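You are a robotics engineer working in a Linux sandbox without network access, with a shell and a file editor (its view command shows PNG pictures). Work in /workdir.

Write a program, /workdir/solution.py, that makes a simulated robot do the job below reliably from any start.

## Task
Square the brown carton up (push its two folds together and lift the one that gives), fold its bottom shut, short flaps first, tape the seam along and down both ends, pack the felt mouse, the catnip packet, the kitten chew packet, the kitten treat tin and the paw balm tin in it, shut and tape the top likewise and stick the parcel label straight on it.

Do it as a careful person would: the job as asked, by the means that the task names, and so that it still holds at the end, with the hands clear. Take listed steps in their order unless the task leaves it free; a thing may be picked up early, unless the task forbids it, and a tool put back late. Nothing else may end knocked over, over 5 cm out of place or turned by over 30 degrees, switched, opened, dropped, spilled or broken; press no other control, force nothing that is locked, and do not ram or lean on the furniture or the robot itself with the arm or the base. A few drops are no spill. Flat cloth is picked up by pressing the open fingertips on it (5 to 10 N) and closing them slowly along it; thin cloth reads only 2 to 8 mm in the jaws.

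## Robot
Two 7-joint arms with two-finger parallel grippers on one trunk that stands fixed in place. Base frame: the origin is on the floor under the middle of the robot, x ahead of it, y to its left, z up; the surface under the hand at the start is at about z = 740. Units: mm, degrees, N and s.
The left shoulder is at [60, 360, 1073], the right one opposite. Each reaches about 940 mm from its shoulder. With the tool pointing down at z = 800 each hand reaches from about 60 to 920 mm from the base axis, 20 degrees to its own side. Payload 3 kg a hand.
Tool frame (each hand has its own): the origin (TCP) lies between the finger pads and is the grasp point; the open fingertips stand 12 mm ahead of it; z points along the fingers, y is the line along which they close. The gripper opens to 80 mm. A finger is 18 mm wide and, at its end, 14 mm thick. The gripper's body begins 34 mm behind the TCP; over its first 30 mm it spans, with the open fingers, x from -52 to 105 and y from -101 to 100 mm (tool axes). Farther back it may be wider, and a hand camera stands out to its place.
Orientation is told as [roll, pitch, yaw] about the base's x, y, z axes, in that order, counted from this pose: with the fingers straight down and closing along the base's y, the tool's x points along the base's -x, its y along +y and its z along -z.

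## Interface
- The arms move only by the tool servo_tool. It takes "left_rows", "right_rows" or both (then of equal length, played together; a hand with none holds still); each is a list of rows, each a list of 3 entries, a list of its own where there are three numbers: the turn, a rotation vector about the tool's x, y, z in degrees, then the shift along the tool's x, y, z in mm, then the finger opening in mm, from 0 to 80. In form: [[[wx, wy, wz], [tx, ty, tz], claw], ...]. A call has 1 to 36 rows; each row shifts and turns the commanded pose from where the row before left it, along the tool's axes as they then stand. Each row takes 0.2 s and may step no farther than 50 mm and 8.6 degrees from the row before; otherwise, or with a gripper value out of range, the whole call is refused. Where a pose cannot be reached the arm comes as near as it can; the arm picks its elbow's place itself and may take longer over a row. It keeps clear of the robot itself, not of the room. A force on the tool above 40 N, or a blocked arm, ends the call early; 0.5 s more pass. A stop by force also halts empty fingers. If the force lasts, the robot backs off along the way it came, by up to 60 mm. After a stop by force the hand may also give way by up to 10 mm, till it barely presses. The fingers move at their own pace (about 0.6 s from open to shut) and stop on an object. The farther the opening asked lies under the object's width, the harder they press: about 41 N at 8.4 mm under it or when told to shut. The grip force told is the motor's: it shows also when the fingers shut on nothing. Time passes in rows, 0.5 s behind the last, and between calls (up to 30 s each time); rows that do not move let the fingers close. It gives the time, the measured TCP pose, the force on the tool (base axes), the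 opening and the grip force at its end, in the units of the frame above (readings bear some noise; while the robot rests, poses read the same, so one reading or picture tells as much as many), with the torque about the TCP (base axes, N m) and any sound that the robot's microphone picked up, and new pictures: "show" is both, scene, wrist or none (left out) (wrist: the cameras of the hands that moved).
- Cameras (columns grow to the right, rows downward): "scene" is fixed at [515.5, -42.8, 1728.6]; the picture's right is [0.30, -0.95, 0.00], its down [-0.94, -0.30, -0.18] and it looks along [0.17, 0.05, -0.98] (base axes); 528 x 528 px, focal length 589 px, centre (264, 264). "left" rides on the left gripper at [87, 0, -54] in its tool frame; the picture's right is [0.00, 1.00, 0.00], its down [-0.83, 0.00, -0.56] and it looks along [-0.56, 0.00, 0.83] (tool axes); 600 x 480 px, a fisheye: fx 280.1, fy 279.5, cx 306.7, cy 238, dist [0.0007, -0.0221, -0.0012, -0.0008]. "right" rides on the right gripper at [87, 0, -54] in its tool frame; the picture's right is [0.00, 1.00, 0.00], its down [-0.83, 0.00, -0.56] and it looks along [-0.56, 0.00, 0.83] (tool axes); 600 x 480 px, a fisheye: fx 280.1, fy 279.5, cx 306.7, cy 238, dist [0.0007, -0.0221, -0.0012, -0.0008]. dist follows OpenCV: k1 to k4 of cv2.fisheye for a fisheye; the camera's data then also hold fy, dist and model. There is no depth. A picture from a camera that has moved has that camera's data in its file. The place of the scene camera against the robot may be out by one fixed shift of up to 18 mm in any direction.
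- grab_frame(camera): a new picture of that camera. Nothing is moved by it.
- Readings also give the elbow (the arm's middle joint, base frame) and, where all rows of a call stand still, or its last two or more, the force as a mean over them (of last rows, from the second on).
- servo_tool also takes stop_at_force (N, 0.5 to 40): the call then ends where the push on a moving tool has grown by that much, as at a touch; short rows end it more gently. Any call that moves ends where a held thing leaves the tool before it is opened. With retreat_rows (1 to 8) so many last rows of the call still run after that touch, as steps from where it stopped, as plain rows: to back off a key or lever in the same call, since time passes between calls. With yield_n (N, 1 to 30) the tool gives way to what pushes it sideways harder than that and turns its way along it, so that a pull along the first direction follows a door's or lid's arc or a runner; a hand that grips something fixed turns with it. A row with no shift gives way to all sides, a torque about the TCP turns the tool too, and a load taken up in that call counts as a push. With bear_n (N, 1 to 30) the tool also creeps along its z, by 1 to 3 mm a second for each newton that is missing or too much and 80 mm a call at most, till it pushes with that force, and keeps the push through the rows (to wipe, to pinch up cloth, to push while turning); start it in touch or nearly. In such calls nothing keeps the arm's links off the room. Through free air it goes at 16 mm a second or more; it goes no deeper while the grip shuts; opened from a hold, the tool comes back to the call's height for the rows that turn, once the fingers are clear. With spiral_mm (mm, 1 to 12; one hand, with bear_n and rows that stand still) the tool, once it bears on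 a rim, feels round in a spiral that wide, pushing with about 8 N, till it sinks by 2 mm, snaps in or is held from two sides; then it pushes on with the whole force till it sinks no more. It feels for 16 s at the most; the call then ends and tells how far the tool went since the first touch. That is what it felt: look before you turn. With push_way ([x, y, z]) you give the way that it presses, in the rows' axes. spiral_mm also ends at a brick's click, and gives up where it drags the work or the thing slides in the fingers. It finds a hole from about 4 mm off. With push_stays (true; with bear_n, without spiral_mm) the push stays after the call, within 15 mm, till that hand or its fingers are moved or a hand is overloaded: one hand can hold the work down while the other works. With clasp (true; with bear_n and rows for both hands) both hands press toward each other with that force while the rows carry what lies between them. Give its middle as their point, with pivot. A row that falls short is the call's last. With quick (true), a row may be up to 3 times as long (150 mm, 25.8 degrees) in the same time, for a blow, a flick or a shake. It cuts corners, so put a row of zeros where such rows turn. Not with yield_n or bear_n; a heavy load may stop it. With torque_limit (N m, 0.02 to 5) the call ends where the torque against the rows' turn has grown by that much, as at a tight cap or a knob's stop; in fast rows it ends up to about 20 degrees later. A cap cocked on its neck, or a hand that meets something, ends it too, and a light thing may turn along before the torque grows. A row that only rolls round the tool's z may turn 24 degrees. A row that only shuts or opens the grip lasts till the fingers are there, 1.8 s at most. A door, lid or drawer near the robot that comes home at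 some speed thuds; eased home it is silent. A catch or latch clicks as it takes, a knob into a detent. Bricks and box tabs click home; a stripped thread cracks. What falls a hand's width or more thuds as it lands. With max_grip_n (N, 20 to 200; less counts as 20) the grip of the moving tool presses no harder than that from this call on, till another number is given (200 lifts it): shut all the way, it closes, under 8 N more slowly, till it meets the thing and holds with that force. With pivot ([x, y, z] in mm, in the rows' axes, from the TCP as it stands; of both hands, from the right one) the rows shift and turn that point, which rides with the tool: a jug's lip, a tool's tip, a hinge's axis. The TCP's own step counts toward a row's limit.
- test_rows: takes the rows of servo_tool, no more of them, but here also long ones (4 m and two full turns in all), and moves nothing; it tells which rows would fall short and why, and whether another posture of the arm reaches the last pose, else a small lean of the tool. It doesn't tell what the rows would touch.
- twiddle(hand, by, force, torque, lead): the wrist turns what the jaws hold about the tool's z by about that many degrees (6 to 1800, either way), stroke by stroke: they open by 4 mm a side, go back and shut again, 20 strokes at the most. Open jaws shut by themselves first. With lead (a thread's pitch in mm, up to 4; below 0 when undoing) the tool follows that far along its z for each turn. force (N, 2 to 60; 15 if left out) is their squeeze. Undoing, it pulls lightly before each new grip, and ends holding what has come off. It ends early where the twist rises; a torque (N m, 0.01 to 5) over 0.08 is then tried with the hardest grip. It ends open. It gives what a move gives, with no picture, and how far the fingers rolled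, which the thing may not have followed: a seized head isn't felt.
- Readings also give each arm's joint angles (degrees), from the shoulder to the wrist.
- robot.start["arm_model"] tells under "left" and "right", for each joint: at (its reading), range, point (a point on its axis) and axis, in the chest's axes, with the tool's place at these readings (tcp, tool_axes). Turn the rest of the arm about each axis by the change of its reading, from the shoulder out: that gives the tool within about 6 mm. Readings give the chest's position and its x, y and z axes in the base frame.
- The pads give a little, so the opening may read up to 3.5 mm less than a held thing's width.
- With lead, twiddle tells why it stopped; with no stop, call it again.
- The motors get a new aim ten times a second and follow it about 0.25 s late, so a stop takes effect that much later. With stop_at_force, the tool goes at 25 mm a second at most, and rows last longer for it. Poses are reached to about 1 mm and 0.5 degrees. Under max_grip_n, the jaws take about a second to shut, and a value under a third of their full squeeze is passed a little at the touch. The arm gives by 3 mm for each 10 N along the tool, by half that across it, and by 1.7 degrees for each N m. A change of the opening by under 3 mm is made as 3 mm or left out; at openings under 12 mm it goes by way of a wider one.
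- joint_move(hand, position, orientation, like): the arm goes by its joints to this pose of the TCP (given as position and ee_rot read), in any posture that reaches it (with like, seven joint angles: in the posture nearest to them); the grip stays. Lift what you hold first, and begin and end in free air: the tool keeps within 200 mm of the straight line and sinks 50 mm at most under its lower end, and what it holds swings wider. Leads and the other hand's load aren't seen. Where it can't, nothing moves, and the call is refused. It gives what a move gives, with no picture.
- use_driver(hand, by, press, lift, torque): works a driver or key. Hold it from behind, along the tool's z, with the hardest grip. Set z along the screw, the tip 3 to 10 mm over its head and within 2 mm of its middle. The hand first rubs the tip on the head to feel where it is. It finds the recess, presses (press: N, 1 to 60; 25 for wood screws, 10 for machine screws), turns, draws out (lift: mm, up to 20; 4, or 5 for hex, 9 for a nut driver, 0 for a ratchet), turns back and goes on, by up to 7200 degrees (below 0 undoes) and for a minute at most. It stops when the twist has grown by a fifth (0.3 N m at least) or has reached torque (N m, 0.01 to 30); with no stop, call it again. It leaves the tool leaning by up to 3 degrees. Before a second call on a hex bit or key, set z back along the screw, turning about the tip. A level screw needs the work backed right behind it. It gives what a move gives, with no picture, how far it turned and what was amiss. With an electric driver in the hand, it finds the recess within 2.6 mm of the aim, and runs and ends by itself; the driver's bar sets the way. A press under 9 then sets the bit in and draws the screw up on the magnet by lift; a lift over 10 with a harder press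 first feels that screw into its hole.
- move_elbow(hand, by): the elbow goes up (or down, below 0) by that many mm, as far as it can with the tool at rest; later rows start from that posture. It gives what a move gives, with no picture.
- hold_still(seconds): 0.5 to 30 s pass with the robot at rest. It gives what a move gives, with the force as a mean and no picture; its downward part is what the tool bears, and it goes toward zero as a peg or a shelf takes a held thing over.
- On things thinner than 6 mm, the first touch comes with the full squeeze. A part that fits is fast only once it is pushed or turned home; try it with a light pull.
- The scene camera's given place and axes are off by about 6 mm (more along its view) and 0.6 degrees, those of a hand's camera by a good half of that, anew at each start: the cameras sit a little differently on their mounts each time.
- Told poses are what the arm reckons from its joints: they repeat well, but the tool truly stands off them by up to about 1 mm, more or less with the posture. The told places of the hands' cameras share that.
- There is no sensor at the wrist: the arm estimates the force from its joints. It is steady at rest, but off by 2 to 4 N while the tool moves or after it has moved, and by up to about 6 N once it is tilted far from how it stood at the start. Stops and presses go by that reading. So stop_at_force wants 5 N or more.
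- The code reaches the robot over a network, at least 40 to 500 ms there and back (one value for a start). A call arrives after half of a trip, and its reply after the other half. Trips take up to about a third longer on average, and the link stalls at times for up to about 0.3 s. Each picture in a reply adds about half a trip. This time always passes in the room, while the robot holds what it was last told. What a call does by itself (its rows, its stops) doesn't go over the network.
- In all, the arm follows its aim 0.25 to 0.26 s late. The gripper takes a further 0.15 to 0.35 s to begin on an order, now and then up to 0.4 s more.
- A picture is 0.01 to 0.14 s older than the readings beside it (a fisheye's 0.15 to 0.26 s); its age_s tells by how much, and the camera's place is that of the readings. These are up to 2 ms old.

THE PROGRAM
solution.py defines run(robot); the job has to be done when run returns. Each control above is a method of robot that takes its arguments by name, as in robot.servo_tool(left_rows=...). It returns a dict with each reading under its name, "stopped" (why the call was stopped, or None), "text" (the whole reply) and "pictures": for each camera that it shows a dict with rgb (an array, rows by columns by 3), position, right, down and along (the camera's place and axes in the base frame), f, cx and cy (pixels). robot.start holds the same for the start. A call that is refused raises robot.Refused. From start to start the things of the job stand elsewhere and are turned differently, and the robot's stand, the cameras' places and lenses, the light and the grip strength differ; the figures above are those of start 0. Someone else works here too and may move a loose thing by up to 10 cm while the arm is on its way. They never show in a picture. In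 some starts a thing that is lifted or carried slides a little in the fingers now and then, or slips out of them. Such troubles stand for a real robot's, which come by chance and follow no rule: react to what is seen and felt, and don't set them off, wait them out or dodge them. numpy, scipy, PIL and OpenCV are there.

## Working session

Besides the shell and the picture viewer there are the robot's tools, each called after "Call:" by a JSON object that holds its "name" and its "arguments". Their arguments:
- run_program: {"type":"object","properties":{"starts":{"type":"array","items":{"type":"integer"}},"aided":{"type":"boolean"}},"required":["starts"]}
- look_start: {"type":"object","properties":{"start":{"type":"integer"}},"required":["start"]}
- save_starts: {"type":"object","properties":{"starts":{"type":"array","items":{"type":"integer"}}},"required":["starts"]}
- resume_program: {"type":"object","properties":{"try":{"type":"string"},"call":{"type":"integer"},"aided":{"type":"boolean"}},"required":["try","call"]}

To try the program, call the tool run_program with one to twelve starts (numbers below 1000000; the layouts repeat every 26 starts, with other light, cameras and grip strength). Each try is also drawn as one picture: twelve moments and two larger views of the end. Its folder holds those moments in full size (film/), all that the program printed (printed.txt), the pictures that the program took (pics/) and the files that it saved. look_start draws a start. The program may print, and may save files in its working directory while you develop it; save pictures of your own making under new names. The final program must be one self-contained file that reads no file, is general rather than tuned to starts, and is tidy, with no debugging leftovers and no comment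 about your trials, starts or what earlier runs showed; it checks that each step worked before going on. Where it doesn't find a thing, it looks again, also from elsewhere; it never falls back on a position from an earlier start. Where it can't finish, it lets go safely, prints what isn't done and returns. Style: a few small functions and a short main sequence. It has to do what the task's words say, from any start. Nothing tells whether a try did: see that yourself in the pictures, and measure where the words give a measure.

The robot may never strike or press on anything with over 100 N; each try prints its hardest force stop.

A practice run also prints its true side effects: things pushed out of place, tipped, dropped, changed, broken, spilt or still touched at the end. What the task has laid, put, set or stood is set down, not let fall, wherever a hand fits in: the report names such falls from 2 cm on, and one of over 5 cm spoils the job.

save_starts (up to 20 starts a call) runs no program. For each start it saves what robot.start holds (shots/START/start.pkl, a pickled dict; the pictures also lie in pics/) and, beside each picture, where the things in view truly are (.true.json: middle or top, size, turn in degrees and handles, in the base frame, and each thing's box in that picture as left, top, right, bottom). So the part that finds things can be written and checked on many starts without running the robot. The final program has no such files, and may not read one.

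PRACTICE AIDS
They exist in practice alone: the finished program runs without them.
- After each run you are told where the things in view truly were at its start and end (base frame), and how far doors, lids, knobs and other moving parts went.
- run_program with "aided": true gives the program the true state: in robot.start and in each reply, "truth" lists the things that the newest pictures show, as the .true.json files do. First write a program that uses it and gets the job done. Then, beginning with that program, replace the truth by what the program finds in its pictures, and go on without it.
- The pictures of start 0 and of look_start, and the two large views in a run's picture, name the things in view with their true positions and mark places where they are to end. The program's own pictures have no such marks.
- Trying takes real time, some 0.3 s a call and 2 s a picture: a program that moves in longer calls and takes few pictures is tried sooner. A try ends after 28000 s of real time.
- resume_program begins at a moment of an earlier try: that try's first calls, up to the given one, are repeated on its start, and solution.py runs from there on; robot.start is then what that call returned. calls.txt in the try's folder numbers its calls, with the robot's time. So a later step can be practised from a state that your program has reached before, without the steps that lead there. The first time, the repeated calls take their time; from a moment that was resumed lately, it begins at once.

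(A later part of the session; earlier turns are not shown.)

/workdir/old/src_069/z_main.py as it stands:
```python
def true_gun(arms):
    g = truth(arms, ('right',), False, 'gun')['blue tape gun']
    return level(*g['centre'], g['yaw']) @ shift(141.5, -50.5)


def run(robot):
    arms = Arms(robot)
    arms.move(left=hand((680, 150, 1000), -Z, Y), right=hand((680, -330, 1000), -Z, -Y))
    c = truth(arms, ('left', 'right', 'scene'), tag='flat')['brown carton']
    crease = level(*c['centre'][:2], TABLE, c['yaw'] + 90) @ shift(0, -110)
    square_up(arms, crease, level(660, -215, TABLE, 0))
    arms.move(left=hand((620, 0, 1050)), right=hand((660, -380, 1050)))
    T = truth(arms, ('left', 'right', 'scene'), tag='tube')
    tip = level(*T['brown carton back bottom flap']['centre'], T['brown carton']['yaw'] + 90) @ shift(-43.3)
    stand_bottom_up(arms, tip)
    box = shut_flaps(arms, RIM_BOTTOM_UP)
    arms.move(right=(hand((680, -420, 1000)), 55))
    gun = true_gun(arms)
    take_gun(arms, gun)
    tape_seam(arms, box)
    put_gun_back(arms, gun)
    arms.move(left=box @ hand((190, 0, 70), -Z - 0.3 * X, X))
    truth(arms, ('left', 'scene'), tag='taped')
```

```bash
cd /workdir && cat src/c_carton.py
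```

```text
# The carton. A standing carton's frame lies in the middle of its upper opening, level with the long flaps' creases.
# Its flaps come in the order near, far, right, left, and their angles count inward.
CARD, FLAP, HALF_L, HALF_W, DEEP = 3.6, 86.5, 111.8, 86.8, 91.0
RIM_BOTTOM_UP, RIM_UPRIGHT = 916.5, 832.5
OPEN, SHUT = (0, 0, 0, -30), (90, 90, 90, 90)
PART_SHUT = ((55, 0, 0, -30), (55, 55, 0, -30), (87, 84, 42, -30), (88, 88, 52, 50))
PLACE = level(572, -116, 0, -30)
POSTURE = {'down': (0, 10, 0, 110, 0, 60, 0), 'left ahead': (78, 38, -23, 113, -111, 64, 68),
           'right across': (-3, 22, 17, 114, 80, 75, 54), 'left clasp': (10, 40, 5, 110, 85, 85, -143),
           'right clasp': (0, 25, 0, 145, 100, 75, -165), 'left upright': (70, 30, -12, 125, -115, 75, -12),
           'left label': (-60, 25, 65, 150, -135, 27, 25)}
Carton = namedtuple('Carton', 'frame skew flaps')
Tube = namedtuple('Tube', 'wall rise')


def left_wall(skew):
    return shift(85 * sin(skew), 85 * cos(skew))


def carton_model(box, skew, upper=(0, 0, 0, 0), lower=0):
    walls = (shift(-110) @ turn(Z, -90 - skew), shift(110) @ turn(Z, 90 - skew), inverse(left_wall(skew)), left_wall(skew) @ turn(Z, 180))
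    blocks = []
    for wall, half, high, angle in zip(walls, (85, 85, 110, 110), (41.5, 41.5, 45.5, 45.5), upper):
        middle = box @ wall @ shift(0, -CARD / 2, -DEEP / 2)
        blocks.append((middle, (half, CARD / 2, high)))
        for end, bend in ((1, angle), (-1, 180 - lower)):
            blocks.append((middle @ shift(z=end * high) @ turn(X, -bend) @ shift(z=FLAP / 2), (half - 2.5, CARD / 2, FLAP / 2)))
    return solid(*blocks)


def on_long_wall(x, y, yaw, skew):
    """The frame of the carton that lies on a long wall, whose middle is at x, y."""
    return level(x, y, TABLE + CARD, yaw) @ frame(axes=np.column_stack([-Y, Z, -X])) @ left_wall(skew) @ shift(z=DEEP / 2)


def on_end_wall(x, y, yaw, skew):
    return level(x, y, TABLE + 110 + CARD, yaw) @ turn(Y, -90) @ turn(Z, skew)


def tube_model(x, y, yaw, skew):
    return carton_model(on_long_wall(x, y, yaw, skew), skew)


def left_flap_tip(box, skew, yaw):
    return level(*apply(box @ left_wall(skew), (0, CARD / 2, FLAP)), yaw)


def spot(pose):
    return (*pose[:2, 3], heading(pose))


def see_tube(arms, near=None):
    """The lying carton: the frame of its lower long wall and the angle by which its short walls have risen."""
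    def finder(views):
        found = (None, 0)
        if near:
            guesses = around((*spot(near.wall), 90 - near.rise), CORNERS * (6, 6, 2))
            found = best_fit(views, tube_model, guesses, (8, 8, 3, min(7, near.rise / 4)))
        for rise, sure in ((near.rise if near else 2, 0.14), *((rise, 0.125) for rise in (2, 10, 22, 38, 55, 72))):
            if found[1] < sure:
                guesses = grid(range(560, 840, 50), range(-200, 130, 50), (-20, -2, 16, 34), (90 - rise,))
                found = max(found, best_fit(views, tube_model, guesses, (22, 22, 7, min(7, rise / 4))), key=lambda found: found[1])
                print('   tube search', rise, found)  # DEV
        QUALITY[0] = found[1]  # DEV
        return found[0] if found[1] > 0.12 else None

    x, y, yaw, skew = find(arms, 'lying carton', finder, HANDS)
    return Tube(level(x, y, TABLE, yaw), 90 - skew)


def see_box(arms, box, flaps, free, busy=(), skew=None):
    """The standing carton, which is thought to be near `box`, with its flaps as in `flaps` or in one of its rows."""
    upright = box[2, 3] < RIM_BOTTOM_UP - 1

    def model(x, y, yaw, skew, *flaps):
        return carton_model(level(x, y, box[2, 3], yaw), skew, flaps, 90 * upright)

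    guesses = [(*spot(box), (-2 if upright else 2) if skew is None else skew, *row) for row in np.atleast_2d(flaps)]
    spread = (8, 8, 3, 1.5 if skew is None else 4) + (2 if flaps is SHUT else 7,) * 4
    found = find(arms, 'carton', lambda views: locate(views, model, guesses, spread, 0.13, not busy), free, busy)
    return Carton(level(*found[:2], box[2, 3], found[2]), found[3], found[4:])


def confirm_box(arms, box, flaps, free):
    """A look from a poorer place only counts if the carton has clearly moved."""
    seen = see_box(arms, box, flaps, free).frame
    return seen if np.linalg.norm((seen - box)[:2, 3]) > 7 or abs(heading(seen) - heading(box)) > 4 else box


def fold_fingers(wall, left, right, squeeze, lean_left, lean_right):
    """The hands at the two folds, which have risen by the angles `left` and `right` about the crease between them."""
    crease, poses = wall @ shift(0, -110, CARD), {}
    for h, side, length, rise, lean, tip in (('left', 1, 220, left, lean_left, 10.6), ('right', -1, 170, right, lean_right, 9.6)):
        fold = length * (side * Y * cos(rise) + Z * sin(rise)) - side * squeeze * Y
        poses[h] = crease @ hand(fold, -Z * cos(lean) - side * Y * sin(lean), side * Y, (-9 - CARD * sin(max(left, right)), 0, tip))
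    return poses


def first_touch(tube, squeeze):
    """The numbers for the fingers on the carton as it lies. The left ones lean out, so that they push at the crease itself."""
    return 0, max(0, tube.rise - 2), squeeze, max(4, tube.rise - 44), min(0, tube.rise - 17)


def lack_of_room(tube, blocks):
    """The shift of the lying carton that lets the hands get at both its folds."""
    outlines = [hand_outline(pose, 50) for pose in fold_fingers(tube.wall, *first_touch(tube, -4)).values()]
    corners = apply(tube.wall, grid((-132, 132), (110, -110 - 170 * cos(tube.rise)), (CARD,)))

    def cost(way):
        tight = np.interp([gap(outline + way, blocks) for outline in outlines], (2, 5, 10), (30, 4, 0)).sum()
        return tight + np.linalg.norm(way) / 12 + max(0, -gap(corners + way, blocks)) / 3

    print('   room', [round(gap(outline, blocks)) for outline in outlines], round(gap(corners, blocks)))  # DEV
    if gap(np.vstack(outlines), blocks) > 2.5:
        return 0 * X
    return min(grid(range(-72, 73, 8), range(-90, 91, 3), (0,)), key=cost)


def draw_aside(arms, tube, way):
    """The nearer hand presses on the carton's upper crease and slides it."""
    rise = max(0, tube.rise - 2)
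    crease = tube.wall @ shift(0, 110 - 170 * cos(rise), 2 * CARD + 170 * sin(rise))
    h, other, side = ('left', 'right', 1) if crease[1, 3] > -40 else ('right', 'left', -1)
    arms.go(**{other: hand((680, crease[1, 3] - 300 * side, 1020), -Z, -side * Y)})
    arms.go(**{h: [(crease @ hand(z * Z, -Z, side * Y, TIP), 50) for z in (130, 20)]})
    arms.touch(h, 45, 3)
    arms.nudge(3, **{h: way + 4 * unit(way)})
    arms.nudge(**{h: 130 * Z})


def reach_folds(arms, tube, blocks):
    """Hover over the carton's folds, once there is room at both."""
    for _ in range(6):
        way = lack_of_room(tube, blocks)
        print('   way', way)  # DEV
        if way.any():
            draw_aside(arms, tube, way)
        expected = Tube(frame(way) @ tube.wall, tube.rise)
        arms.go(**{h: (shift(z=130) @ pose, 50) for h, pose in fold_fingers(expected.wall, 0, tube.rise, -8, -15, -15).items()})
        tube = see_tube(arms, expected)
        if np.linalg.norm((tube.wall - expected.wall)[:3, 3]) < 12 and not lack_of_room(tube, blocks).any():
            return tube
    raise Trouble("the fingers find no room at the carton's folds")


def seat_fingers(arms, h, tube):
    """Feel a hand down into the gap beside its fold."""
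    for slack in (4, 1.5, 7, -1):
        pose = fold_fingers(tube.wall, *first_touch(tube, -slack))[h]
        arms.go(15, **{h: shift(z=15) @ pose})
        arms.move(1.5, feel=6, **{h: pose})
        show(arms, 'seat %.1f' % slack, (h,))  # DEV
        if (arms.pose(h) - pose)[2, 3] < 2:
            return
    raise Trouble("the fingers do not get down beside the carton's fold")


def bend_creases(arms, tube, goal):
    """Push the two folds together, lift the one that gives and bend the creases past square, as they spring back."""
    arms.go(25, **{h: shift(z=50) @ pose for h, pose in fold_fingers(tube.wall, *first_touch(tube, -4)).items()})
    for h in HANDS:
        seat_fingers(arms, h, tube)
    # Each key holds its rows, how far the carton has been drawn to its goal, and the numbers for the fingers.
    keys = ((0, 0, 0, 0, -2, 4, -15), (7, 0, 0, 0, 11, 4, -15), (10, 0, 0, 4, 12, 4, -10), (6, 0, 0, 10, 10, 4, -3), (7, 0, 0, 20, 8, 4, 0),
            (8, 0.4, 2, 35, 7, 4, 0), (10, 1, 2, 50, 4, 5, 0), (10, 1, 25, 60, 2, 15, 5), (12, 1, 58, 62, 1, 18, 15), (8, 1, 66, 72, 1, 28, 24),
            (3, 1, 66, 72, 1, 28, 24), (8, 1, 58, 62, 0, 18, 15), (8, 1, 32, 74, 0, 30, 15), (8, 1, 12, 86, 0, 36, 15))
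    states = np.vstack([np.linspace(a[1:], b[1:], b[0] + 1)[1:] for a, b in zip(keys, keys[1:])])
    poses = [fold_fingers(between(tube.wall, goal, state[0]), *np.maximum(state[1:], first_touch(tube, -2))) for state in states]
    arms.move(**{h: [pose[h] for pose in poses] for h in HANDS})
    arms.nudge(2, left=12 * Y + 4 * Z, right=2 * Z - 3 * Y)
    arms.nudge(left=20 * Y + 120 * Z)
    arms.nudge(4, right=5 * Z - 40 * Y)
    arms.nudge(right=120 * Z - 100 * Y)


def square_up(arms, work):
    arms.go(left=hand((680, 130, 1020), -Z, Y), right=hand((680, -200, 1020), -Z, -Y))
    work.tube = see_tube(arms)
    if work.tube.rise < 60:
        goal = level(660, min(-105, work.label[1, 3] - 395), TABLE, 0)
        bend_creases(arms, reach_folds(arms, work.tube, work.blocks), goal)
        arms.go(left=(hand((600, 40, 1060)), 80), right=(hand((640, -340, 1060)), 80))
        work.tube = see_tube(arms, Tube(goal, 73))
    if work.tube.rise < 60:
        raise Trouble('the carton does not stay square')


def pinch_flap(arms, grip, posture, approach, squeeze):
    arms.jump('left', frame(approach) @ grip, POSTURE[posture])
    arms.go(left=[(shift(-75, 0, approach[2] / 3) @ grip, 70), shift(-60) @ grip])
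    arms.move(15, left=grip)
    if not 1 < arms.jaws('left', 0, grip=squeeze) < 7:
        raise Trouble('the flap is not in the fingers')


def stand_on_end(arms, grip, rim, camera, skew):
    """Tip the carton up by the pinched flap and set it down at its place."""
    way = []
    for part in np.linspace(0, 1, 16)[1:]:
        height = TABLE + (rim + 63.5 - TABLE) * sin(90 * part) + (grip[2, 3] - TABLE) * cos(90 * part) + min(130 * part, 25)
        way.append(shift(*grip[:2, 3] + part * ((650, -40) - grip[:2, 3]), height) @ turn(Y, 90 * part) @ frame(axes=grip[:3, :3]))
    arms.move(left=way)
    show(arms, 'up', q=True)  # DEV
    goal = PLACE @ turn(Z, 0.4 * (skew - np.clip(skew, -2.3, 2.3))) @ shift(z=rim)
    held = goal @ left_wall(skew) @ hand((0, CARD / 2, 72), -Z, camera)
    arms.move(angle=7, left=shift(z=28) @ held, right=(goal @ hand((30, -240, 200), -Z, -Y), 0))
    for last in (False, False, True):
        arms.move(10, left=held)
        arms.touch('left', 25)
        carton = see_box(arms, goal, (0, 0, 0, 0), ('right',), ('left',), skew)
        if last or np.linalg.norm((goal - carton.frame)[:2, 3]) < 8 and abs(heading(carton.frame) - heading(goal)) < 2:
            return carton
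        arms.nudge(5, left=14 * Z)
        held = between(carton.frame, goal, 0.75) @ inverse(carton.frame) @ arms.aim['left']


def splay_flap(arms, carton):
    """Bend the pinched left flap outward, while the right hand holds the carton down."""
    crease = carton.frame @ left_wall(carton.skew) @ shift(y=CARD / 2)
    steady = carton.frame @ inverse(left_wall(carton.skew)) @ hand((25, -CARD / 2, FLAP), -Z, -Y, TIP)
    pinched = inverse(crease) @ arms.aim['left']
    arms.go(right=[shift(z=z) @ steady for z in (70, 10)])
    arms.touch('right', 20, 2)
    show(arms, 'down %s' % pinched[:3, 3])  # DEV
    arms.move(left=[crease @ turn(X, -bend) @ pinched for bend in (*np.linspace(0, 65, 13), 65, *np.linspace(65, 35, 5))])
    arms.jaws('left', 30)
    arms.move(left=arms.aim['left'] @ shift(z=-70))
    arms.go(right=[shift(z=50) @ steady, crease @ hand((15, -420, 190), -Z, -Y)])
    return carton._replace(flaps=OPEN)


def stand_bottom_up(arms, work):
    """Take the lying carton by its upper flap and stand it on its top flaps."""
    arms.go(left=(hand((600, 40, 1060)), 80), right=(hand((640, -340, 1060)), 80))
    wall, rise = see_tube(arms, work.tube)
    grip = left_flap_tip(on_long_wall(*spot(wall), 90 - rise), 90 - rise, heading(wall)) @ hand((25, 0, 0), X, Y)
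    pinch_flap(arms, grip, 'left ahead', (-50, 60, 110), 40)
    carton = stand_on_end(arms, grip, RIM_BOTTOM_UP, -X, 91 - rise)
    work.carton = splay_flap(arms, carton)


def lay_on_end_wall(arms, work):
    """Clasp the bottom-up carton between the hands and lay it on its far wall, with its opening toward the robot."""
    def clasp(part, slack=0.0, rise=0.0):
        angle = 90 * part
        height = TABLE + 175.6 * sin(angle) + 158 * cos(angle) + min(150 * part, 12, 150 - 150 * part) + rise
        middle = level(*(start[:2, 3] + part * ((715, -120) - start[:2, 3])), height, heading(start) * (1 - part)) @ turn(Y, angle)
        return {h: middle @ hand(side * (HALF_W + CARD / 2 + slack) * Y, -side * Y, -Z, TIP) for h, side in zip(HANDS, (1, -1))}

    arms.travel('left', work.carton.frame @ hand((0, 250, 170), -Z, Y))
    arms.travel('right', work.carton.frame @ hand((100, -200, 170), -Z, -Y))
    start = confirm_box(arms, work.carton.frame, SHUT, HANDS) @ shift(-62, 0, -18.5)
    for h, opening in zip(HANDS, (0, 50)):
        arms.jump(h, clasp(0, 60, 170)[h], POSTURE[h + ' clasp'])
        arms.go(**{h: (clasp(0, 40, 60)[h], opening)})
    arms.go(**clasp(0, 12))
    arms.move(3, **clasp(0, -5))
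    show(arms, 'clasp')  # DEV
    poses = [clasp(0, -5, 4)] + [clasp(part, -5, 4) for part in np.linspace(0, 1, 21)[1:]]
    arms.move(15, **{h: [pose[h] for pose in poses] for h in HANDS})
    arms.move(2, **clasp(1, -5, -2))
    show(arms, 'down')  # DEV
    arms.move(3, **clasp(1, 10, -2))
    arms.go(**{h: [clasp(1, 50, 20)[h], clasp(1, 70, 200)[h]] for h in HANDS})
    arms.jump('right', hand((680, -400, 1100)), POSTURE['down'])


def stand_upright(arms, work):
    """Take the lying carton by its left flap and stand it on its bottom."""
    def model(x, y, yaw, skew):
        return carton_model(on_end_wall(x, y, yaw, skew), skew, lower=90)

    arms.go(left=hand((560, 50, 1120)))
    x, y, yaw, skew = find(arms, 'carton on its end', lambda views: locate(views, model, [(643, -119, 0, -2)], (10, 8, 3, 1.5), 0.16), ('left',))
    grip = left_flap_tip(on_end_wall(x, y, yaw, skew), skew, yaw) @ hand((25, 0, 0), X, Z)
    pinch_flap(arms, grip, 'left upright', (-90, 40, 170), 200)
    work.carton = splay_flap(arms, stand_on_end(arms, grip, RIM_UPRIGHT, X, -2.3))


def flap_edge(crease, inward, angle, reach=FLAP):
    """A point on the outer face of a flap that is folded in by `angle`."""
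    return crease + reach * (Z * cos(angle) + inward * sin(angle)) + CARD / 2 * (Z * sin(angle) - inward * cos(angle))


def press_and_roll(first, last):
    """Pairs of flap angle and depth of pressing: the pads bear on the flap's edge and take it over by friction."""
    first = first * (abs(first) > 5)
    angles = [a for a in (3, 6, 10, 15, 21, 28, 35, 45, 55, 65, 75, 85, 95, 104, 112) if first < a <= last]
    depths = np.interp([first] + angles, (0, 14, 30, 50), (5, 4.5, 2, 0.5))
    return [(first, depths[0] - short) for short in (25, 13, 7, 4, 2, 0)] + list(zip(angles, depths[1:]))


def fold_short_flap(arms, h, carton):
    """The left hand takes the near flap, the right hand the far one."""
    end, camera = (-1, Y) if h == 'left' else (1, Y * cos(32) - X * sin(32))

    def fingers(angle, depth):
        point = flap_edge(end * HALF_L * X - 4 * Z, -end * X, angle, FLAP - depth) + 3 * end * X
        return box @ hand(point + Z * 15 * np.tan(np.radians(max(0, angle - 90))), -Z, camera, TIP)

    arms.travel(h, carton.frame @ hand((30 * end, 5 - 5 * end, 160), -Z, camera), 0)
    box, skew, flaps = see_box(arms, carton.frame, carton.flaps, (h,), skew=carton.skew)
    start = flaps[HANDS.index(h)]
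    if start < 42:
        keys = press_and_roll(start, 112)
        arms.go(**{h: fingers(keys[0][0], -35)})
        arms.move(**{h: [fingers(*key) for key in keys] + [fingers(112, 0.5)] * 2
                     + [fingers(angle, 0) for angle in (95, 78, 62)] + [shift(z=z) @ fingers(55, 0) for z in (5, 40, 75)]})
        flaps[HANDS.index(h)] = 55
    arms.go(**{h: box @ (hand((-60, 300, 180), -Z, Y) if h == 'left' else hand((45, -200, 200)))})
    return Carton(box, None, flaps)


def fold_right_flap(arms, box, start):
    """The left hand holds both short flaps down till the right long flap has come over them."""
    def on_edge(angle, depth):
        dip = max(0, angle - 35)
        point = flap_edge(45 * X - HALF_W * Y, Y, angle, FLAP - depth)
        return box @ hand(point, Y * cos(dip) - Z * sin(dip), Z, (-9, 0, 0))

    hold, keys = box @ hand((0, 14, -4.2), -Z, Y, TIP), press_and_roll(start, 35)
    arms.go(left=(shift(z=80) @ hold, 80), right=(on_edge(keys[0][0], -40), 0))
    arms.move(left=[(shift(z=z) @ hold, np.interp(z, (0, 12, 40), (62, 64, 80))) for z in np.linspace(72, 0, 10)])
    arms.move(right=[on_edge(*key) for key in keys])
    arms.move(left=[hold @ shift(out, 0, -up) for up, out in ((10, 0), (25, 3), (45, 8), (70, 15), (100, 25), (130, 40))])
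    arms.move(left=box @ hand((-75, 100, 170)), right=[on_edge(48, 0.5)])
    arms.move(right=[on_edge(angle, 0.5) for angle in (56, 64, 72, 80, 80, 80)]
              + [on_edge(angle, -1) for angle in (72, 64, 56, 48, 40)] + [on_edge(30, -12), on_edge(15, -20)])


def shut_long_flaps(arms, carton):
    """The right hand lays its flap down; the left one brings the other over and stays, holding the seam."""
    def on_face(angle):
        return box @ hand(flap_edge(90 * X - HALF_W * Y, Y, angle, 55), Y * sin(35) - Z * cos(35), Z, BACK_EDGE)

    def astride(angle):
        crease = HALF_W * Y - 82 * X
        point = flap_edge(crease, -Y, angle, 62) if angle > 0 else crease + 62 * Z + (CARD / 2 - FLAP * sin(angle)) * Y
        return box @ hand(point - 25 * Y, -Z, -X, TIP)

    box = carton.frame
    arms.move(right=[along(box, 0, -25, 25) @ on_face(35)] + [on_face(a) for a in (25, 35, 45, 55, 65, 75, 83, 88, 91, 94)])
    box = see_box(arms, box, (90, 90, 89, carton.flaps[3]), ('left',)).frame
    arms.go(left=(shift(z=45) @ astride(-45), 50))
    arms.move(15, left=[astride(angle) for angle in np.linspace(-45, 90, 19)])
    arms.nudge(2, left=-4 * Z)
    show(arms, 'shut')  # DEV
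    arms.move(right=[along(box, 0, -out, up) @ on_face(94) for out, up in ((20, 40), (150, 140))])
    arms.go(right=box @ hand((170, -30, 120)))
    box, _, flaps = see_box(arms, box, (SHUT, (90, 90, 55, 88), (90, 90, 88, 50), (90, 90, 55, -30)), ('right',), ('left',))
    if min(flaps[2:]) < 75:
        raise Trouble('the long flaps are not held shut')
    return box


def shut_flaps(arms, carton):
    """Fold in the flaps that are still open, the short ones first."""
    for h in HANDS:
        carton = fold_short_flap(arms, h, carton)
    arms.jump('right', carton.frame @ hand((45, -230, 160), Y, Z), POSTURE['right across'])
    arms.go(left=(carton.frame @ hand((0, 14, 150), -Z, Y), 80))
    carton = see_box(arms, carton.frame, carton.flaps, ('left',))
    if carton.flaps[2] < 25:
        if min(carton.flaps[:2]) < 42:
            raise Trouble('a short flap does not stay folded')
        fold_right_flap(arms, carton.frame, carton.flaps[2])
        carton = see_box(arms, carton.frame, (87, 84, 38, carton.flaps[3]), ('left',))
    else:
        arms.go(left=carton.frame @ hand((-75, 100, 170)))
    if carton.flaps[2] < 25:
        raise Trouble('a long flap does not stay folded')
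    return shut_long_flaps(arms, carton)


def slide_to_place(arms, box):
    """The hand that holds the seam down draws the carton to where the other can reach both its ends with the tape gun."""
    for _ in range(3):
        way = apply(PLACE, -250 * X) - apply(box, -250 * X)
        way = way * (1, 0.7, 0)
        if np.linalg.norm(way) < 7:
            break
        arms.nudge(4, left=way)
        box = see_box(arms, frame(way) @ box, SHUT, ('right',), ('left',)).frame
    return box
```

```bash
cd /workdir && cat src/d_tape.py src/z_main.py
```

```text
# The tape gun. Its frame lies in its roller: x toward the nose, y toward the roll.
GUN_GRIP = hand((-186, 33.5, -9), X * sin(12) - Z * cos(12), -X)
GUN_WEIGHT, GIVE = 3.0, 0.3
BLUE = (112, 150)
OVER_GUN = hand((700, -430, 1000))


def gun_model(x, y, yaw):
    gun = level(x, y, 779, yaw)
    edges, blocks = solid((gun @ shift(-229.5, 34.5), (64, 10, 13)))
    return np.vstack([edges, ring(gun @ shift(-102.5, 59, 24), 55), ring(gun @ shift(-102.5, 59, 25), 37.5), ring(gun @ shift(2.5, 1, 26), 12)]), blocks


def see_gun(arms):
    def finder(views):
        hubs = [patch for patch in views[0].patches(BLUE, 0.72, 803) if 55 < patch[4] <= patch[3] < 95]
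        guesses = [spot(level(*hub[:2], 0, yaw) @ shift(105, -58)) for hub in hubs[:2] for yaw in range(-60, 61, 10)]
        found, quality = best_fit(views, gun_model, guesses, (5, 7, 4)) if guesses else (None, 0)
        QUALITY[0] = quality  # DEV
        return level(*found[:2], 779, found[2]) if quality > 0.2 else None

    return find(arms, 'tape gun', finder, ('right',))


def take_gun(arms):
    arms.travel('right', OVER_GUN, 55)
    gun = home_in(see_gun(arms), lambda gun: arms.go(right=shift(z=110) @ gun @ GUN_GRIP), lambda: see_gun(arms))
    arms.go(right=shift(z=50) @ gun @ GUN_GRIP)
    arms.move(15, right=gun @ GUN_GRIP)
    if not 18 < arms.jaws('right', 0, grip=200) < 26:
        raise Trouble('the tape gun is not in the fingers')
    arms.nudge(10, right=60 * Z)
    arms.nudge(right=230 * Z)


def put_gun_back(arms, gun):
    grip = gun @ GUN_GRIP
    show(arms, 'gun away', ('right',), q=True)  # DEV
    try:
        arms.move(right=shift(z=280) @ grip)
    except Trouble:
        with suppress(Trouble):
            arms.nudge(20, right=(1220 - arms.aim['right'][2, 3]) * Z)
        arms.jump('right', shift(z=380) @ grip, POSTURE['down'])
    show(arms, 'gun over', ('right',), q=True)  # DEV
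    arms.move(20, right=shift(z=25) @ grip)
    arms.move(3, feel=7, right=shift(z=-2) @ grip)
    arms.jaws('right', 55)
    arms.nudge(right=150 * Z)


def tape_seam(arms, box):
    """Start on the far wall, roll along the seam and down the near wall, and tear the tape off."""
    end = HALF_L + CARD / 2

    def roller(x, z, pitch, y=0):
        return box @ shift(x, y, CARD / 2 + z) @ turn(Y, 90 - pitch) @ turn(X, 90) @ GUN_GRIP

    def to(*keys, step=5):
        """Lead the roller through the keys, and tell by how much it is held back from the last."""
        arms.heard = ''
        arms.move(step, right=[roller(*key) for key in keys])
        back = (inverse(box) @ (arms.pose('right') - arms.aim['right']) @ inverse(GUN_GRIP))[:3, 3]
        print('  roller', np.array(keys[-1]), back, 'F', arms.force('right'), arms.last['right_moment'], 'w', arms.width('right'), arms.heard[6:], np.round(arms.last['right_joint angles']).astype(int))  # DEV
        return back

    def roll_on_top(stops, z):
        for x in stops:
            to((x, z, 0), step=8)
            push = (arms.force('right')[2] + GUN_WEIGHT + (arms.pose('right') - arms.aim['right'])[2, 3] / GIVE) / 2
            z += np.clip((11 - push) * -GIVE, -3.5, 2)
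        return z

    def roll_on_wall(side, pitch, z, last):
        """Press till the arm gives or the gun begins to prise the jaws open, and keep that up while rolling."""
        x, width = end + 18, arms.width('right')
        free = to((side * x, z, pitch))[0]
        while side * (last - z) > 0:
            back = side * (to((side * x, z, pitch), step=4)[0] - free)
            firm = back > 2.8 or arms.width('right') > width + 0.5
            x, z = x - np.clip(3.8 - back, 0, 1 if firm else 2.5), z + side * (7 if firm else 0.5)
            if x < end - 8:
                raise Trouble("the roller does not meet the carton's end")
        to((side * x, last, pitch), step=4)
        return x

    arms.go(right=[roller(150, 90, 0), roller(140, -5, -25), roller(138, -38, -46)])
    x = roll_on_wall(1, -46, -38, -9)
    to((x + 4, 0, -46), (x + 3, 11, -46), (end, 17, -40), (end - 6, 17, -5))
    z = roll_on_top([end - 10] * 3 + [70, 32], 11)
    arms.nudge(10, left=30 * Z)
    arms.go(left=[box @ hand((-60, 110, 70)), box @ hand((30, 230, 110), -Z, Y)])
    top = roll_on_top([-10, -60, -end + 6], z)
    to((-end + 2, top + 6, 10), (-end - 8, top + 5, 30), (-end - 18, 10, 52), (-end - 22, -2, 52), (-end - 22, -14, 52))
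    hold = box @ hand((62, 0, CARD / 2), -Z, Y, TIP)
    arms.go(left=[shift(z=60) @ hold, shift(z=8) @ hold])
    arms.touch('left', 20, 4.5)
    show(arms, 'hold')  # DEV
    roll_on_wall(-1, 52, -15, -42)
    to((-end - 35, -42, 52), (-end - 48, -10, 35, -20), (-end - 48, 35, 10, -105), step=25)
    arms.nudge(20, left=50 * Z)
    arms.go(left=box @ hand((30, 230, 110), -Z, Y))
    arms.go(right=roller(-60, 90, 0, -180))


def bare_places(arms, box):
    """Look at both ends of the carton; gives its frame and the parts of the seam that have no tape."""
    def taped(view, points, aside):
        tone = [sample(view.tone, view.project(apply(box, points + y * Y))) for y in (-aside, aside, -55, 55)]
        yellow = [part[:, 1] - part[:, 2] for part in tone]
        print('    tape', np.minimum(*yellow[:2]) - np.minimum(*yellow[2:]) * 1)  # DEV
        return (np.minimum(*yellow[:2]) - np.minimum(*yellow[2:]) > 0.2).all()

    arms.travel('left', box @ hand((-110, 0, 70), -Z, -X), 80)
    arms.travel('right', box @ hand((110, 0, 70), -Z, X), 80)
    box, bare = see_box(arms, box, SHUT, HANDS).frame, []
    for h, end, name in (('left', -1, 'near'), ('right', 1, 'far')):
        view = look(arms, h)
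        if not taped(view, grid(end * np.arange(0, 101, 20), (0,), (CARD / 2,)), 9):
            bare.append('the %s half of the seam' % name)
        if not taped(view, grid((end * (HALF_L + CARD / 2),), (0,), (-12, -22, -32)), 5):
            bare.append('the %s end' % name)
    return box, bare


def shut_and_tape(arms, work):
    carton, work.carton = work.carton, work.carton._replace(flaps=(OPEN, *PART_SHUT, SHUT))
    box = slide_to_place(arms, shut_flaps(arms, carton))
    work.carton = work.carton._replace(frame=box, skew=None)
    take_gun(arms)
    tape_seam(arms, box)
    put_gun_back(arms, work.gun)
    box, bare = bare_places(arms, box)
    work.carton = work.carton._replace(frame=box)
    if bare:
        raise Trouble('there is no tape on ' + ' and '.join(bare))


def survey(arms, work):
    """Calibrate the cameras, and find the label, the tape gun and what else stands about."""
    arms.go(**{h: (frame((*arms.aim[h][:2, 3], 1060), arms.aim[h][:3, :3]), 80) for h in HANDS})
    first = {h: calibrate(arms, h) for h in HANDS}
    arms.go(left=OVER_FEEDER, right=OVER_GUN)
    for h in HANDS:
        arms.camera_offset[h] = max(first[h], calibrate(arms, h), key=lambda found: found[1])[0]
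    print('  cal', arms.camera_offset)  # DEV
    work.label, work.gun = see_label(arms), see_gun(arms)
    boards = [goods_board(work.label), (work.gun @ shift(-136.5, 51, -44), (170, 80, 15))]
    work.blocks = boards + things_about(arms, GOODS, work.label)


def raise_hand(arms, h):
    back = arms.aim[h] @ shift(z=-50 * (not arms.holds(h)))
    with suppress(Trouble):
        arms.go(20, **{h: [back, shift(z=max(0, 1080 - back[2, 3])) @ back]})


def let_go(arms, work, h):
    if arms.holds(h) and h == 'right':
        raise_hand(arms, h)
        put_gun_back(arms, work.gun)
    elif arms.holds(h):
        arms.move(5, feel=6, left=shift(z=TABLE + 14 - arms.aim[h][2, 3]) @ arms.aim[h])
    if arms.holds(h) or arms.claw[h] < 1:
        arms.jaws(h, min(80, arms.width(h) + 14))


def draw_back(arms, work):
    """Take the load off the hands, set down what they hold and bring them up to either side."""
    arms.aim = {h: arms.pose(h) for h in HANDS}
    with suppress(Trouble):
        arms.nudge(3, **{h: 12 * unit(arms.force(h)) if np.linalg.norm(arms.force(h)) > 5 else 0 * Z for h in HANDS})
    if arms.holds('right'):
        with suppress(Trouble):  # The tape tears off while the other hand still holds the carton.
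            arms.go(15, right=arms.aim['right'] @ shift(z=-160))
    for h in sorted(HANDS, key=lambda h: (arms.holds(h), -arms.aim[h][2, 3])):
        for _ in range(2):
            with suppress(Trouble):
                let_go(arms, work, h)
        raise_hand(arms, h)
        with suppress(Trouble):
            arms.jump(h, hand((600, 380 if h == 'left' else -380, 1100)), POSTURE['down'])


def insist(arms, work, name, step):
    """Do a step; after a mishap the hands draw back and it starts anew from what they then see."""
    for _ in range(5):
        checkpoint(arms, work, name)  # DEV
        try:
            step(arms, work)
            return True
        except Trouble as why:
            fail(arms, why)  # DEV
            print('While trying to %s: %s.' % (name, why))
            draw_back(arms, work)
            if any(map(arms.holds, HANDS)):
                break
    return False


def run(robot):
    arms, work = Arms(robot), SimpleNamespace(touched=set())
    steps = [('look round', survey),
             ('square the carton up', square_up),
             ('stand it bottom up', stand_bottom_up),
             ('shut and tape its bottom', shut_and_tape),
             ('lay it over', lay_on_end_wall),
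             ('stand it upright', stand_upright),
             *[('pack the ' + good.name, partial(pack, good)) for good in GOODS],
             ('shut and tape its top', shut_and_tape),
             ('stick the label on', label_box)]
    while steps and insist(arms, work, *steps[0]):
        steps.pop(0)
    if steps:
        print('Not done: %s.' % ', '.join(name for name, _ in steps))
    else:
        draw_back(arms, work)
        print('The parcel is done.')
```

```bash
cd /workdir && cat src/e_pack.py src/f_label.py
```

```text
# The goods. A thing's frame lies in the middle of its top, x along its length.
Good = namedtuple('Good', 'name shape hues length width height grip_along grip_depth squeeze row pitch lean push_to top', defaults=[None])
GOODS = (Good('felt mouse', 'soft', (35, 75), 68, 28, 25, 0, 8, 28, -1, 0, 0, 58),
         Good('catnip packet', 'block', (165, 235), 84, 44, 32, 8, 3, 4, -1, 0, 26, -58),
         Good('kitten chew packet', 'block', (287, 335), 74, 50, 34, 7, 3, 4, -1, 8, 0, 0),
         Good('kitten treat tin', 'round', (73, 97), 50, 50, 42, 3, 3, 5, 1, 12, 24, -52),
         Good('paw balm tin', 'round', (250, 287), 42, 42, 28, 3, 3, 5, 1, 12, 0, 0))
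BOARD, FLOOR, SHOULDER = 750.0, -84.5, (60, 360, 1073)
LOOKOUTS = (hand((760, 250, 990)), hand((620, 130, 990), -Z, Y), hand((760, 0, 1020), -Z, X), hand((560, 330, 1020), -Z, X))


def goods_board(label):
    return label @ shift(117, -42, -90), (170, 110, 15)


def good_block(good):
    return good.top @ shift(z=-good.height / 2), np.array([good.length, good.width, good.height]) / 2


def good_model(good, z, x, y, yaw):
    top = level(x, y, z, yaw)
    middle, half = good_block(good._replace(top=top))
    if good.shape == 'block':
        return solid((middle, half))
    if good.length == good.width:
        return np.vstack([ring(top, half[0] + rim) for rim in (-2, 0.5)]), ()
    return np.vstack([ring(middle @ shift(y=side * half[1]) @ turn(X, 90), half[0]) for side in (1, -1)]), [(middle, half * (0.8, 1, 0.8))]


def spot_good(views, good, label):
    """The thing as it stands, or lies on its side, on its board or on the table. The mouse is told by its colour alone."""
    patches = [(patch, base) for base in (BOARD, TABLE) for patch in views[0].patches(good.hues, 0.32, base + 0.6 * good.height)[:4]
               if patch[0] > 475 and -200 < patch[1] < 450 and patch[3] < 130
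               and (gap([(*patch[:2], TABLE)], [goods_board(label)]) < 0) == (base == BOARD)]
    if good.shape == 'soft':
        return next((good._replace(top=level(*patch[:2], base + good.height, patch[2]))
                     for patch, base in patches if 55 < patch[3] < 85 and 20 < patch[4] < 40), None)
    best, least = None, 0.13
    for way, trust in ((good, 1), (good._replace(width=good.height, height=good.width), 0.8)):
        offsets = grid((-15, 0, 15), (-15, 0, 15), (0, 90)) if way.length > way.width else np.zeros((1, 3))
        for patch, base in patches:
            (x, y, yaw), quality = best_fit(views, partial(good_model, way, base + way.height), around(patch[:3], offsets), (7, 7, 8))
            FITS.append((round(trust, 1), round(x), round(y), round(yaw), round(float(quality), 2)))  # DEV
            if trust * quality > least:
                best, least = way._replace(top=level(x, y, base + way.height, yaw)), trust * quality
    QUALITY[0] = least  # DEV
    return best


def things_about(arms, goods, label):
    """The blocks of the label's feeder and of those goods that the left hand sees."""
    views = [look(arms, 'left')]
    seen = [spot_good(views, good, label) for good in goods]
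    return [good_block(good) for good in seen if good] + [(label, (60, 42, 8)), feeder_model(*spot(label))[1][1]]


def carton_blocks(box):
    return [(box, (114, 89, 93)), (box @ shift(y=HALF_W) @ turn(X, OPEN[3]) @ shift(z=45), (112, 10, 45))]


def overreach(pose):
    """By how much the left wrist would lie too far from its shoulder."""
    arm = apply(inverse(pose), SHOULDER) + 207 * Z
    return max(0, np.hypot(arm[2], np.hypot(*arm[:2]) - 88) - 710)


def swept(opening):
    """The outline of the hand on its way to the tool's origin."""
    return np.vstack([hand_outline(shift(z=-back), opening) for back in (0, 40, 85, 130)])


def strain(pose):
    """How awkward a pose is for the left arm."""
    twist = abs((heading(pose) + 50) % 360 - 180)
    folded = max(0, 340 - np.linalg.norm(apply(pose, -337 * Z) - SHOULDER))
    return twist / 20 + 5 * max(0, twist - 150) + 10 * overreach(pose) + folded


def grip_pose(good, yaw, askew, roll=0, pitch=0):
    middle = good.top @ turn(Z, yaw) @ shift(good.grip_along, 0, -good.grip_depth)
    return middle @ turn(Z, askew) @ turn(X, roll) @ turn(Y, pitch) @ hand((0, 0, 0), -Z, X)


def choose_grip(good, blocks):
    """The grip that is in reach, keeps the hand clear on its way and is least askew, and how clear it keeps."""
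    def cost(angles):
        grip = grip_pose(good, *angles)
        outline = apply(grip, sweep)
        return (10 * max(0, 7 - gap(outline, blocks)) + np.linalg.norm(angles[1:] - (0, 0, good.pitch))
                + 200 * (outline[:, 2].min() < good.top[2, 3] - good.height) + strain(grip))

    sweep = swept(good.width + 22)
    if good.length == good.width:
        choices = grid(range(0, 360, 15), (0,), (-14, -7, 0, 7, 14), range(-42, 43, 6))
    else:
        choices = grid((0, 180), range(-30, 31, 10), range(-25, 26, 5), (-40, -30, -20, -10, 0, 12, 25, 40))
    best = min(choices, key=cost)
    grip = grip_pose(good, *best)
    print('   choice', best, round(gap(apply(grip, sweep), blocks)), good.top[:3, 3], good.height)  # DEV
    return grip, gap(apply(grip, sweep), blocks)


def push_clear(arms, good, blocks):
    """Push a thing that the hand cannot get round to where it can, with shut fingers from behind."""
    def on_way(points, way):
        return np.vstack([points + part * way for part in (0, 0.25, 0.5, 0.75, 1)])

    def cost(way):
        return (np.linalg.norm(way) / 10 + 5 * max(0, 7 - max(gap(outline + way, blocks) for outline in grips))
                + max(0, 5 - gap(on_way(rim, way), blocks)) + 2 * max(0, abs(good.top[0, 3] + way[0] - 690) - 140))

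    grips = [apply(grip_pose(good, yaw, askew), swept(good.width + 22)) for yaw in (0, 180) for askew in (-20, 0, 20)]
    rim = apply(good.top, grid(np.linspace(-0.5, 0.5, 5), (-0.4, 0, 0.4), (1,)) * (good.length, good.width, 7 - good.height))
    plans = []
    for side, slant in grid(range(0, 360, 90), (-24, -12, 0, 12, 24)):
        track = good.top @ turn(Z, side + slant)
        price, far = min((cost(far * track[:3, 0]) + abs(slant) / 5, far) for far in range(24, 133, 12))
        behind, push = np.hypot(good.length * cos(side + slant), good.width * sin(side + slant)) / 2 + 26, (far + 12) * track[:3, 0]
        for yaw, askew, lean in grid(range(0, 360, 90), (-12, 0, 12), range(-32, 33, 8)) if price < 50 else ():
            start = track @ shift(-behind, 0, 10 - good.height) @ turn(Z, yaw + askew) @ turn(Y, lean) @ hand((0, 0, 0), -Z, X, TIP)
            room = gap(np.vstack([on_way(hand_outline(start, 0), way) for way in (push, 120 * Z)]), blocks)
            plans.append((price + 8 * max(0, 7 - room) + strain(start) / 4 + abs(askew) / 4 + abs(lean) / 12, start, push))
    if not plans:
        raise Trouble('there is no room round the ' + good.name)
    _, start, push = min(plans, key=lambda plan: plan[0])
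    print('   push', _, push, heading(start), start[:3, 2], gap(np.vstack([on_way(hand_outline(start, 0), way) for way in (push, 120 * Z)]), blocks))  # DEV
    arms.nudge(left=max(0, 990 - arms.aim['left'][2, 3]) * Z)
    arms.travel('left', shift(z=220) @ start, 0)
    arms.go(20, left=shift(z=70) @ start)
    arms.move(6, feel=7, left=start)
    show(arms, 'behind %s' % start[:3, 3], ('left',), q=True)  # DEV
    arms.move(5, feel=8, left=frame(push) @ arms.aim['left'])
    show(arms, 'pushed', ('left',), q=True)  # DEV
    arms.go(20, left=[frame(z * Z - 4 * unit(push)) @ arms.aim['left'] for z in (0, 220)])


def search(arms, good, label):
    for place in LOOKOUTS:
        arms.travel('left', place, 80)
        seen = spot_good([look(arms, 'left')], good, label)
        report(arms, good.name, seen and seen.top)  # DEV
        if seen:
            return seen
    raise Trouble('the %s cannot be found' % good.name)


def pick(arms, good, label, blocks):
    """Take the thing up, and tell how it lay."""
    def see():
        return find(arms, good.name, lambda views: spot_good(views, good, label), ('left',))

    def hover(seen):
        grip, room = choose_grip(seen, blocks)
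        above = shift(-1.3 * overreach(grip @ shift(z=-130))) @ grip @ shift(z=-130)
        high = shift(min(0, 790 - above[0, 3]), 0, 985 - above[2, 3]) @ above
        if np.linalg.norm(swing(inverse(above) @ arms.aim['left'])) + np.linalg.norm((above - arms.aim['left'])[:3, 3]) > 40:
            arms.nudge(left=max(0, 970 - arms.aim['left'][2, 3]) * Z + min(0, 790 - arms.aim['left'][0, 3]) * X)
            arms.travel('left', high, seen.width + 22)
        arms.go(left=(above, seen.width + 22))
        return grip, room, [above, high]

    for pushes_left in (2, 1, 0):
        seen = home_in(search(arms, good, label), hover, see, lambda seen: seen.top)
        grip, room, way_up = hover(seen)
        if room > 2.5 or not pushes_left:
            break
        push_clear(arms, seen, blocks)
    arms.go(left=grip @ shift(z=-45))
    if arms.move(12, feel=10, left=grip):
        raise Trouble('the hand met something on its way to the ' + good.name)
    for width in (seen.width, seen.height):
        if not arms.holds('left') or arms.claw['left'] > seen.width:
            arms.jaws('left', max(0, width - good.squeeze), grip=20)
    print('   grip', arms.width('left'), arms.last['left_grip_force'])  # DEV
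    if not arms.holds('left') or arms.width('left') > max(seen.width, seen.height) + 6:
        raise Trouble('the %s is not well in the fingers' % good.name)
    arms.move(10, left=grip @ shift(z=-40))
    arms.move(25, left=way_up)
    return seen


def inside(box, good, height, lean=0.0, x=0.0):
    """The hand in a thing's row. It only fits into the carton lengthwise and in the middle, with its camera over the other row."""
    aside = np.interp(height, (12, 27, 36), (0, 4, 10))
    tilt = turn(Y, lean) @ shift(z=-67) @ turn(X, good.row * good.pitch)
    return box @ shift(x, good.row * (22.5 + 0.85 * good.pitch) + aside, height + 67 * cos(lean)) @ tilt @ hand((0, 0, 0), -Z, -good.row * Y)


def put_in(arms, good, box):
    """Lower the thing till it stands, and let go. If it touches too soon, it is tried once more after a new look."""
    rest = FLOOR + max(26 if good.row < 0 else 31, (good.height - good.grip_depth) * cos(good.lean) + good.width / 2 * sin(good.lean))
    x = 0 if good.lean else 4
    arms.travel('left', inside(box, good, 150), step=25)
    for highest in (rest + 12, -10):
        box = confirm_box(arms, box, OPEN, ('left',))
        way = [inside(box, good, height) for height in (130, 60, 36, 27, 12, 0)]
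        arms.go(left=way[0])
        if not arms.move(12, feel=8, left=way[1:] + [inside(box, good, max(-20, rest + 22), good.lean), inside(box, good, rest + 12, good.lean, x)]):
            arms.move(2, feel=5, left=inside(box, good, rest, good.lean, x))
        show(arms, 'rest %.1f' % (rest + box[2, 3]), ('left',), q=True)  # DEV
        if not arms.holds('left'):
            raise Trouble('the %s has slipped' % good.name)
        if (arms.pose('left') - box)[2, 3] < highest:
            arms.jaws('left', max(good.width, arms.width('left')) + 8)
            arms.move(20, left=inside(box, good, max(-20, rest + 26), good.lean))
            return box
        arms.move(15, left=[pose for pose in way[::-1] if pose[2, 3] > arms.aim['left'][2, 3]] + [inside(box, good, 150)])
        box = see_box(arms, box, OPEN, ('left',)).frame
    raise Trouble('the %s does not go into the carton' % good.name)


def make_room(arms, good, box):
    """Put the shut fingers down beside the thing, and push it to its end of the carton by opening them."""
    opening, (lean, first, last) = 2 * (abs(good.push_to) - 18), (26, 0, 4) if good.push_to > 0 else (0, 4, -4)
    arms.move(left=[(inside(box, good, -15, lean, first), 0)] * 2)
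    if not arms.move(8, feel=8, left=inside(box, good, FLOOR + 29, lean, first)):
        arms.move(left=[(inside(box, good, FLOOR + 29, lean * (1 - part), first + (last - first) * part), part * opening) for part in np.linspace(0.1, 1, 10)])
        show(arms, 'swept', ('left',), q=True)  # DEV
        arms.move(left=(inside(box, good, FLOOR + 29), opening - 20))


def lies_in(arms, work, good):
    """Look into the carton, from the left hand's place above it, and tell whether the thing is there."""
    work.carton = see_box(arms, work.carton.frame, OPEN, ('left',))._replace(skew=None)
    packed(arms, work.carton.frame)  # DEV
    patches = look(arms, 'left').patches(good.hues, 0.42, RIM_UPRIGHT + FLOOR + good.height)
    places = [apply(inverse(work.carton.frame), (*patch[:2], 0))[:2] for patch in patches if patch[3] * patch[4] > good.length * good.width / 4]
    print('   in box', good.name, places, np.array([patch[3:] for patch in patches]).ravel())  # DEV
    return any((np.abs(place) < (110, 85)).all() for place in places)


def pack(good, arms, work):
    arms.go(right=hand((640, -480, 1080), -Z, -Y))
    if good.name in work.touched:
        arms.travel('left', inside(work.carton.frame, good, 150), 80)
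        if lies_in(arms, work, good):
            return
    work.touched.add(good.name)
    arms.travel('left', LOOKOUTS[0], 80)
    blocks = things_about(arms, [other for other in GOODS if other.name not in work.touched], work.label)
    blocks += carton_blocks(work.carton.frame) + [goods_board(shift(z=-2) @ work.label)]
    good = pick(arms, good, work.label, blocks)
    box = put_in(arms, good, work.carton.frame)
    if good.push_to:
        make_room(arms, good, box)
    arms.move(20, left=[inside(box, good, height) for height in (-15, 0, 12, 27, 36, 60)])
    arms.move(left=inside(box, good, 150))
    if not lies_in(arms, work, good):
        raise Trouble('the %s is not in the carton' % good.name)


# The label. Its frame lies in its middle, x toward the end that is not overhanging.
LABEL_HALF, LABEL_ROW = 57.0, -43.0
SLOPE = X * cos(50) - Z * sin(50)
OVER_FEEDER = hand((600, 290, 1000))
LABEL_FACE = grid(range(-15, 51, 5), range(-30, 31, 10), (0,))


def feeder_model(x, y, yaw):
    label = level(x, y, 825, yaw)
    return solid((label, (LABEL_HALF, 38, 0.01)), (label @ shift(32, 0, -39), (53, 60, 36)))


def see_label(arms):
    def finder(views):
        found = locate(views, feeder_model, [(600, 290, 0)], (20, 20, 5), 0.35)
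        label = None if found is None else level(*found[:2], 825, found[2])
        return label if label is not None and views[0].pale(apply(label, LABEL_FACE)) else None

    return find(arms, 'label', finder, ('left',))


def take_label(arms, label):
    """Pinch the end that overhangs the feeder and peel the label off."""
    pinch = label @ hand((9 - LABEL_HALF, 0, 10), SLOPE, Y)
    arms.jump('left', shift(-30, 0, 120) @ pinch, POSTURE['left label'])
    arms.go(left=(along(label, -40, 0, 20) @ pinch, 40))
    arms.go(step=8, left=along(label, -40) @ pinch)
    if arms.move(5, feel=8, left=pinch):
        raise Trouble('the hand met something on its way to the label')
    arms.move(left=[(pinch, 12)] * 3 + [(shift(z=3) @ pinch, 0)] * 3, grip=200)
    arms.jaws('left', 0)
    show(arms, 'pinch', ('left',))  # DEV
    for x, z in ((8, 22), (15, 40), (45, 95)):
        with suppress(Trouble):  # The jaws shut only as the label bends into them, which the robot may take for a loss.
            arms.move(6, left=along(label, x, 0, z) @ pinch)
    arms.go(left=shift(z=150) @ pinch)
    if look(arms, 'left').pale(apply(label, LABEL_FACE)):
        raise Trouble('the label has not come off its feeder')


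def stick_label(arms, box):
    """Lay the hanging label on the front flap from its far end, hold it there while the fingers come off the glue, and press it on."""
    def held(angle, chord=99, rise=0):
        return box @ hand((LABEL_HALF + 5 - chord * cos(angle), LABEL_ROW + 1, CARD / 2 + rise + chord * sin(angle)), SLOPE, Y, TIP)

    def presser(x, z, lean=0):
        return box @ hand((x, LABEL_ROW, CARD / 2 + z), -Z * cos(lean) - X * sin(lean), X, (9, 0, 12))

    arms.go(left=[held(61, 102, 70), held(61, 102, 15)])
    arms.move(3, left=held(61, 102, -2))
    arms.move(5, left=[held(angle) for angle in (55, 48, 40, 32, 25, 18, 12)])
    arms.travel('right', box @ hand((130, -130, 130), -Z, X), 44)
    arms.go(right=[presser(90, 60, 25), presser(50, 8, 25)])
    arms.touch('right', 20, 2)
    depth = (arms.aim['right'] - presser(50, 0, 25))[2, 3]
    show(arms, 'held %.1f' % depth, q=True)  # DEV
    arms.jaws('left', 14)
    arms.move(3, left=along(box, -30) @ arms.aim['left'])
    arms.go(left=[along(box, -30, y, z) @ arms.aim['left'] for y, z in ((0, 60), (330, 150))])
    arms.nudge(right=15 * Z)
    arms.move(6, right=[presser(x, z) for x in np.linspace(58, -40, 7) for z in (8, 8, 3, depth, depth, depth, 8, 8)])
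    show(arms, 'dabbed', q=True)  # DEV
    arms.go(right=box @ hand((60, -43, 130), -Z, X))


def check_label(arms, box):
    def model(x, y, yaw):
        return solid((level(x, y, box[2, 3] + CARD, yaw), (LABEL_HALF, 38, 0.01)))

    label = find(arms, 'label on the carton', lambda views: locate(views, model, [spot(box @ shift(y=LABEL_ROW))], (10, 10, 4), 0.35), ('right',))
    x, y, yaw = spot(inverse(see_box(arms, box, SHUT, ('right',)).frame) @ level(*label[:2], 0, label[2]))
    print('   label at', x, y, yaw)  # DEV
    if abs(yaw) > 6 or np.hypot(x, y - LABEL_ROW) > 25:
        raise Trouble('the label sits askew on the carton')


def label_box(arms, work):
    arms.travel('right', hand((680, -400, 1000), -Z, -Y), 80)
    arms.travel('left', OVER_FEEDER, 80)
    take_label(arms, see_label(arms))
    arms.travel('right', work.carton.frame @ hand((110, -20, 110), -Z, X))
    box = confirm_box(arms, work.carton.frame, SHUT, ('right',))
    arms.travel('right', hand((680, -400, 1000), -Z, -Y))
    stick_label(arms, box)
    peek(arms, 'labelled', ('right',))  # DEV
    check_label(arms, box)
```

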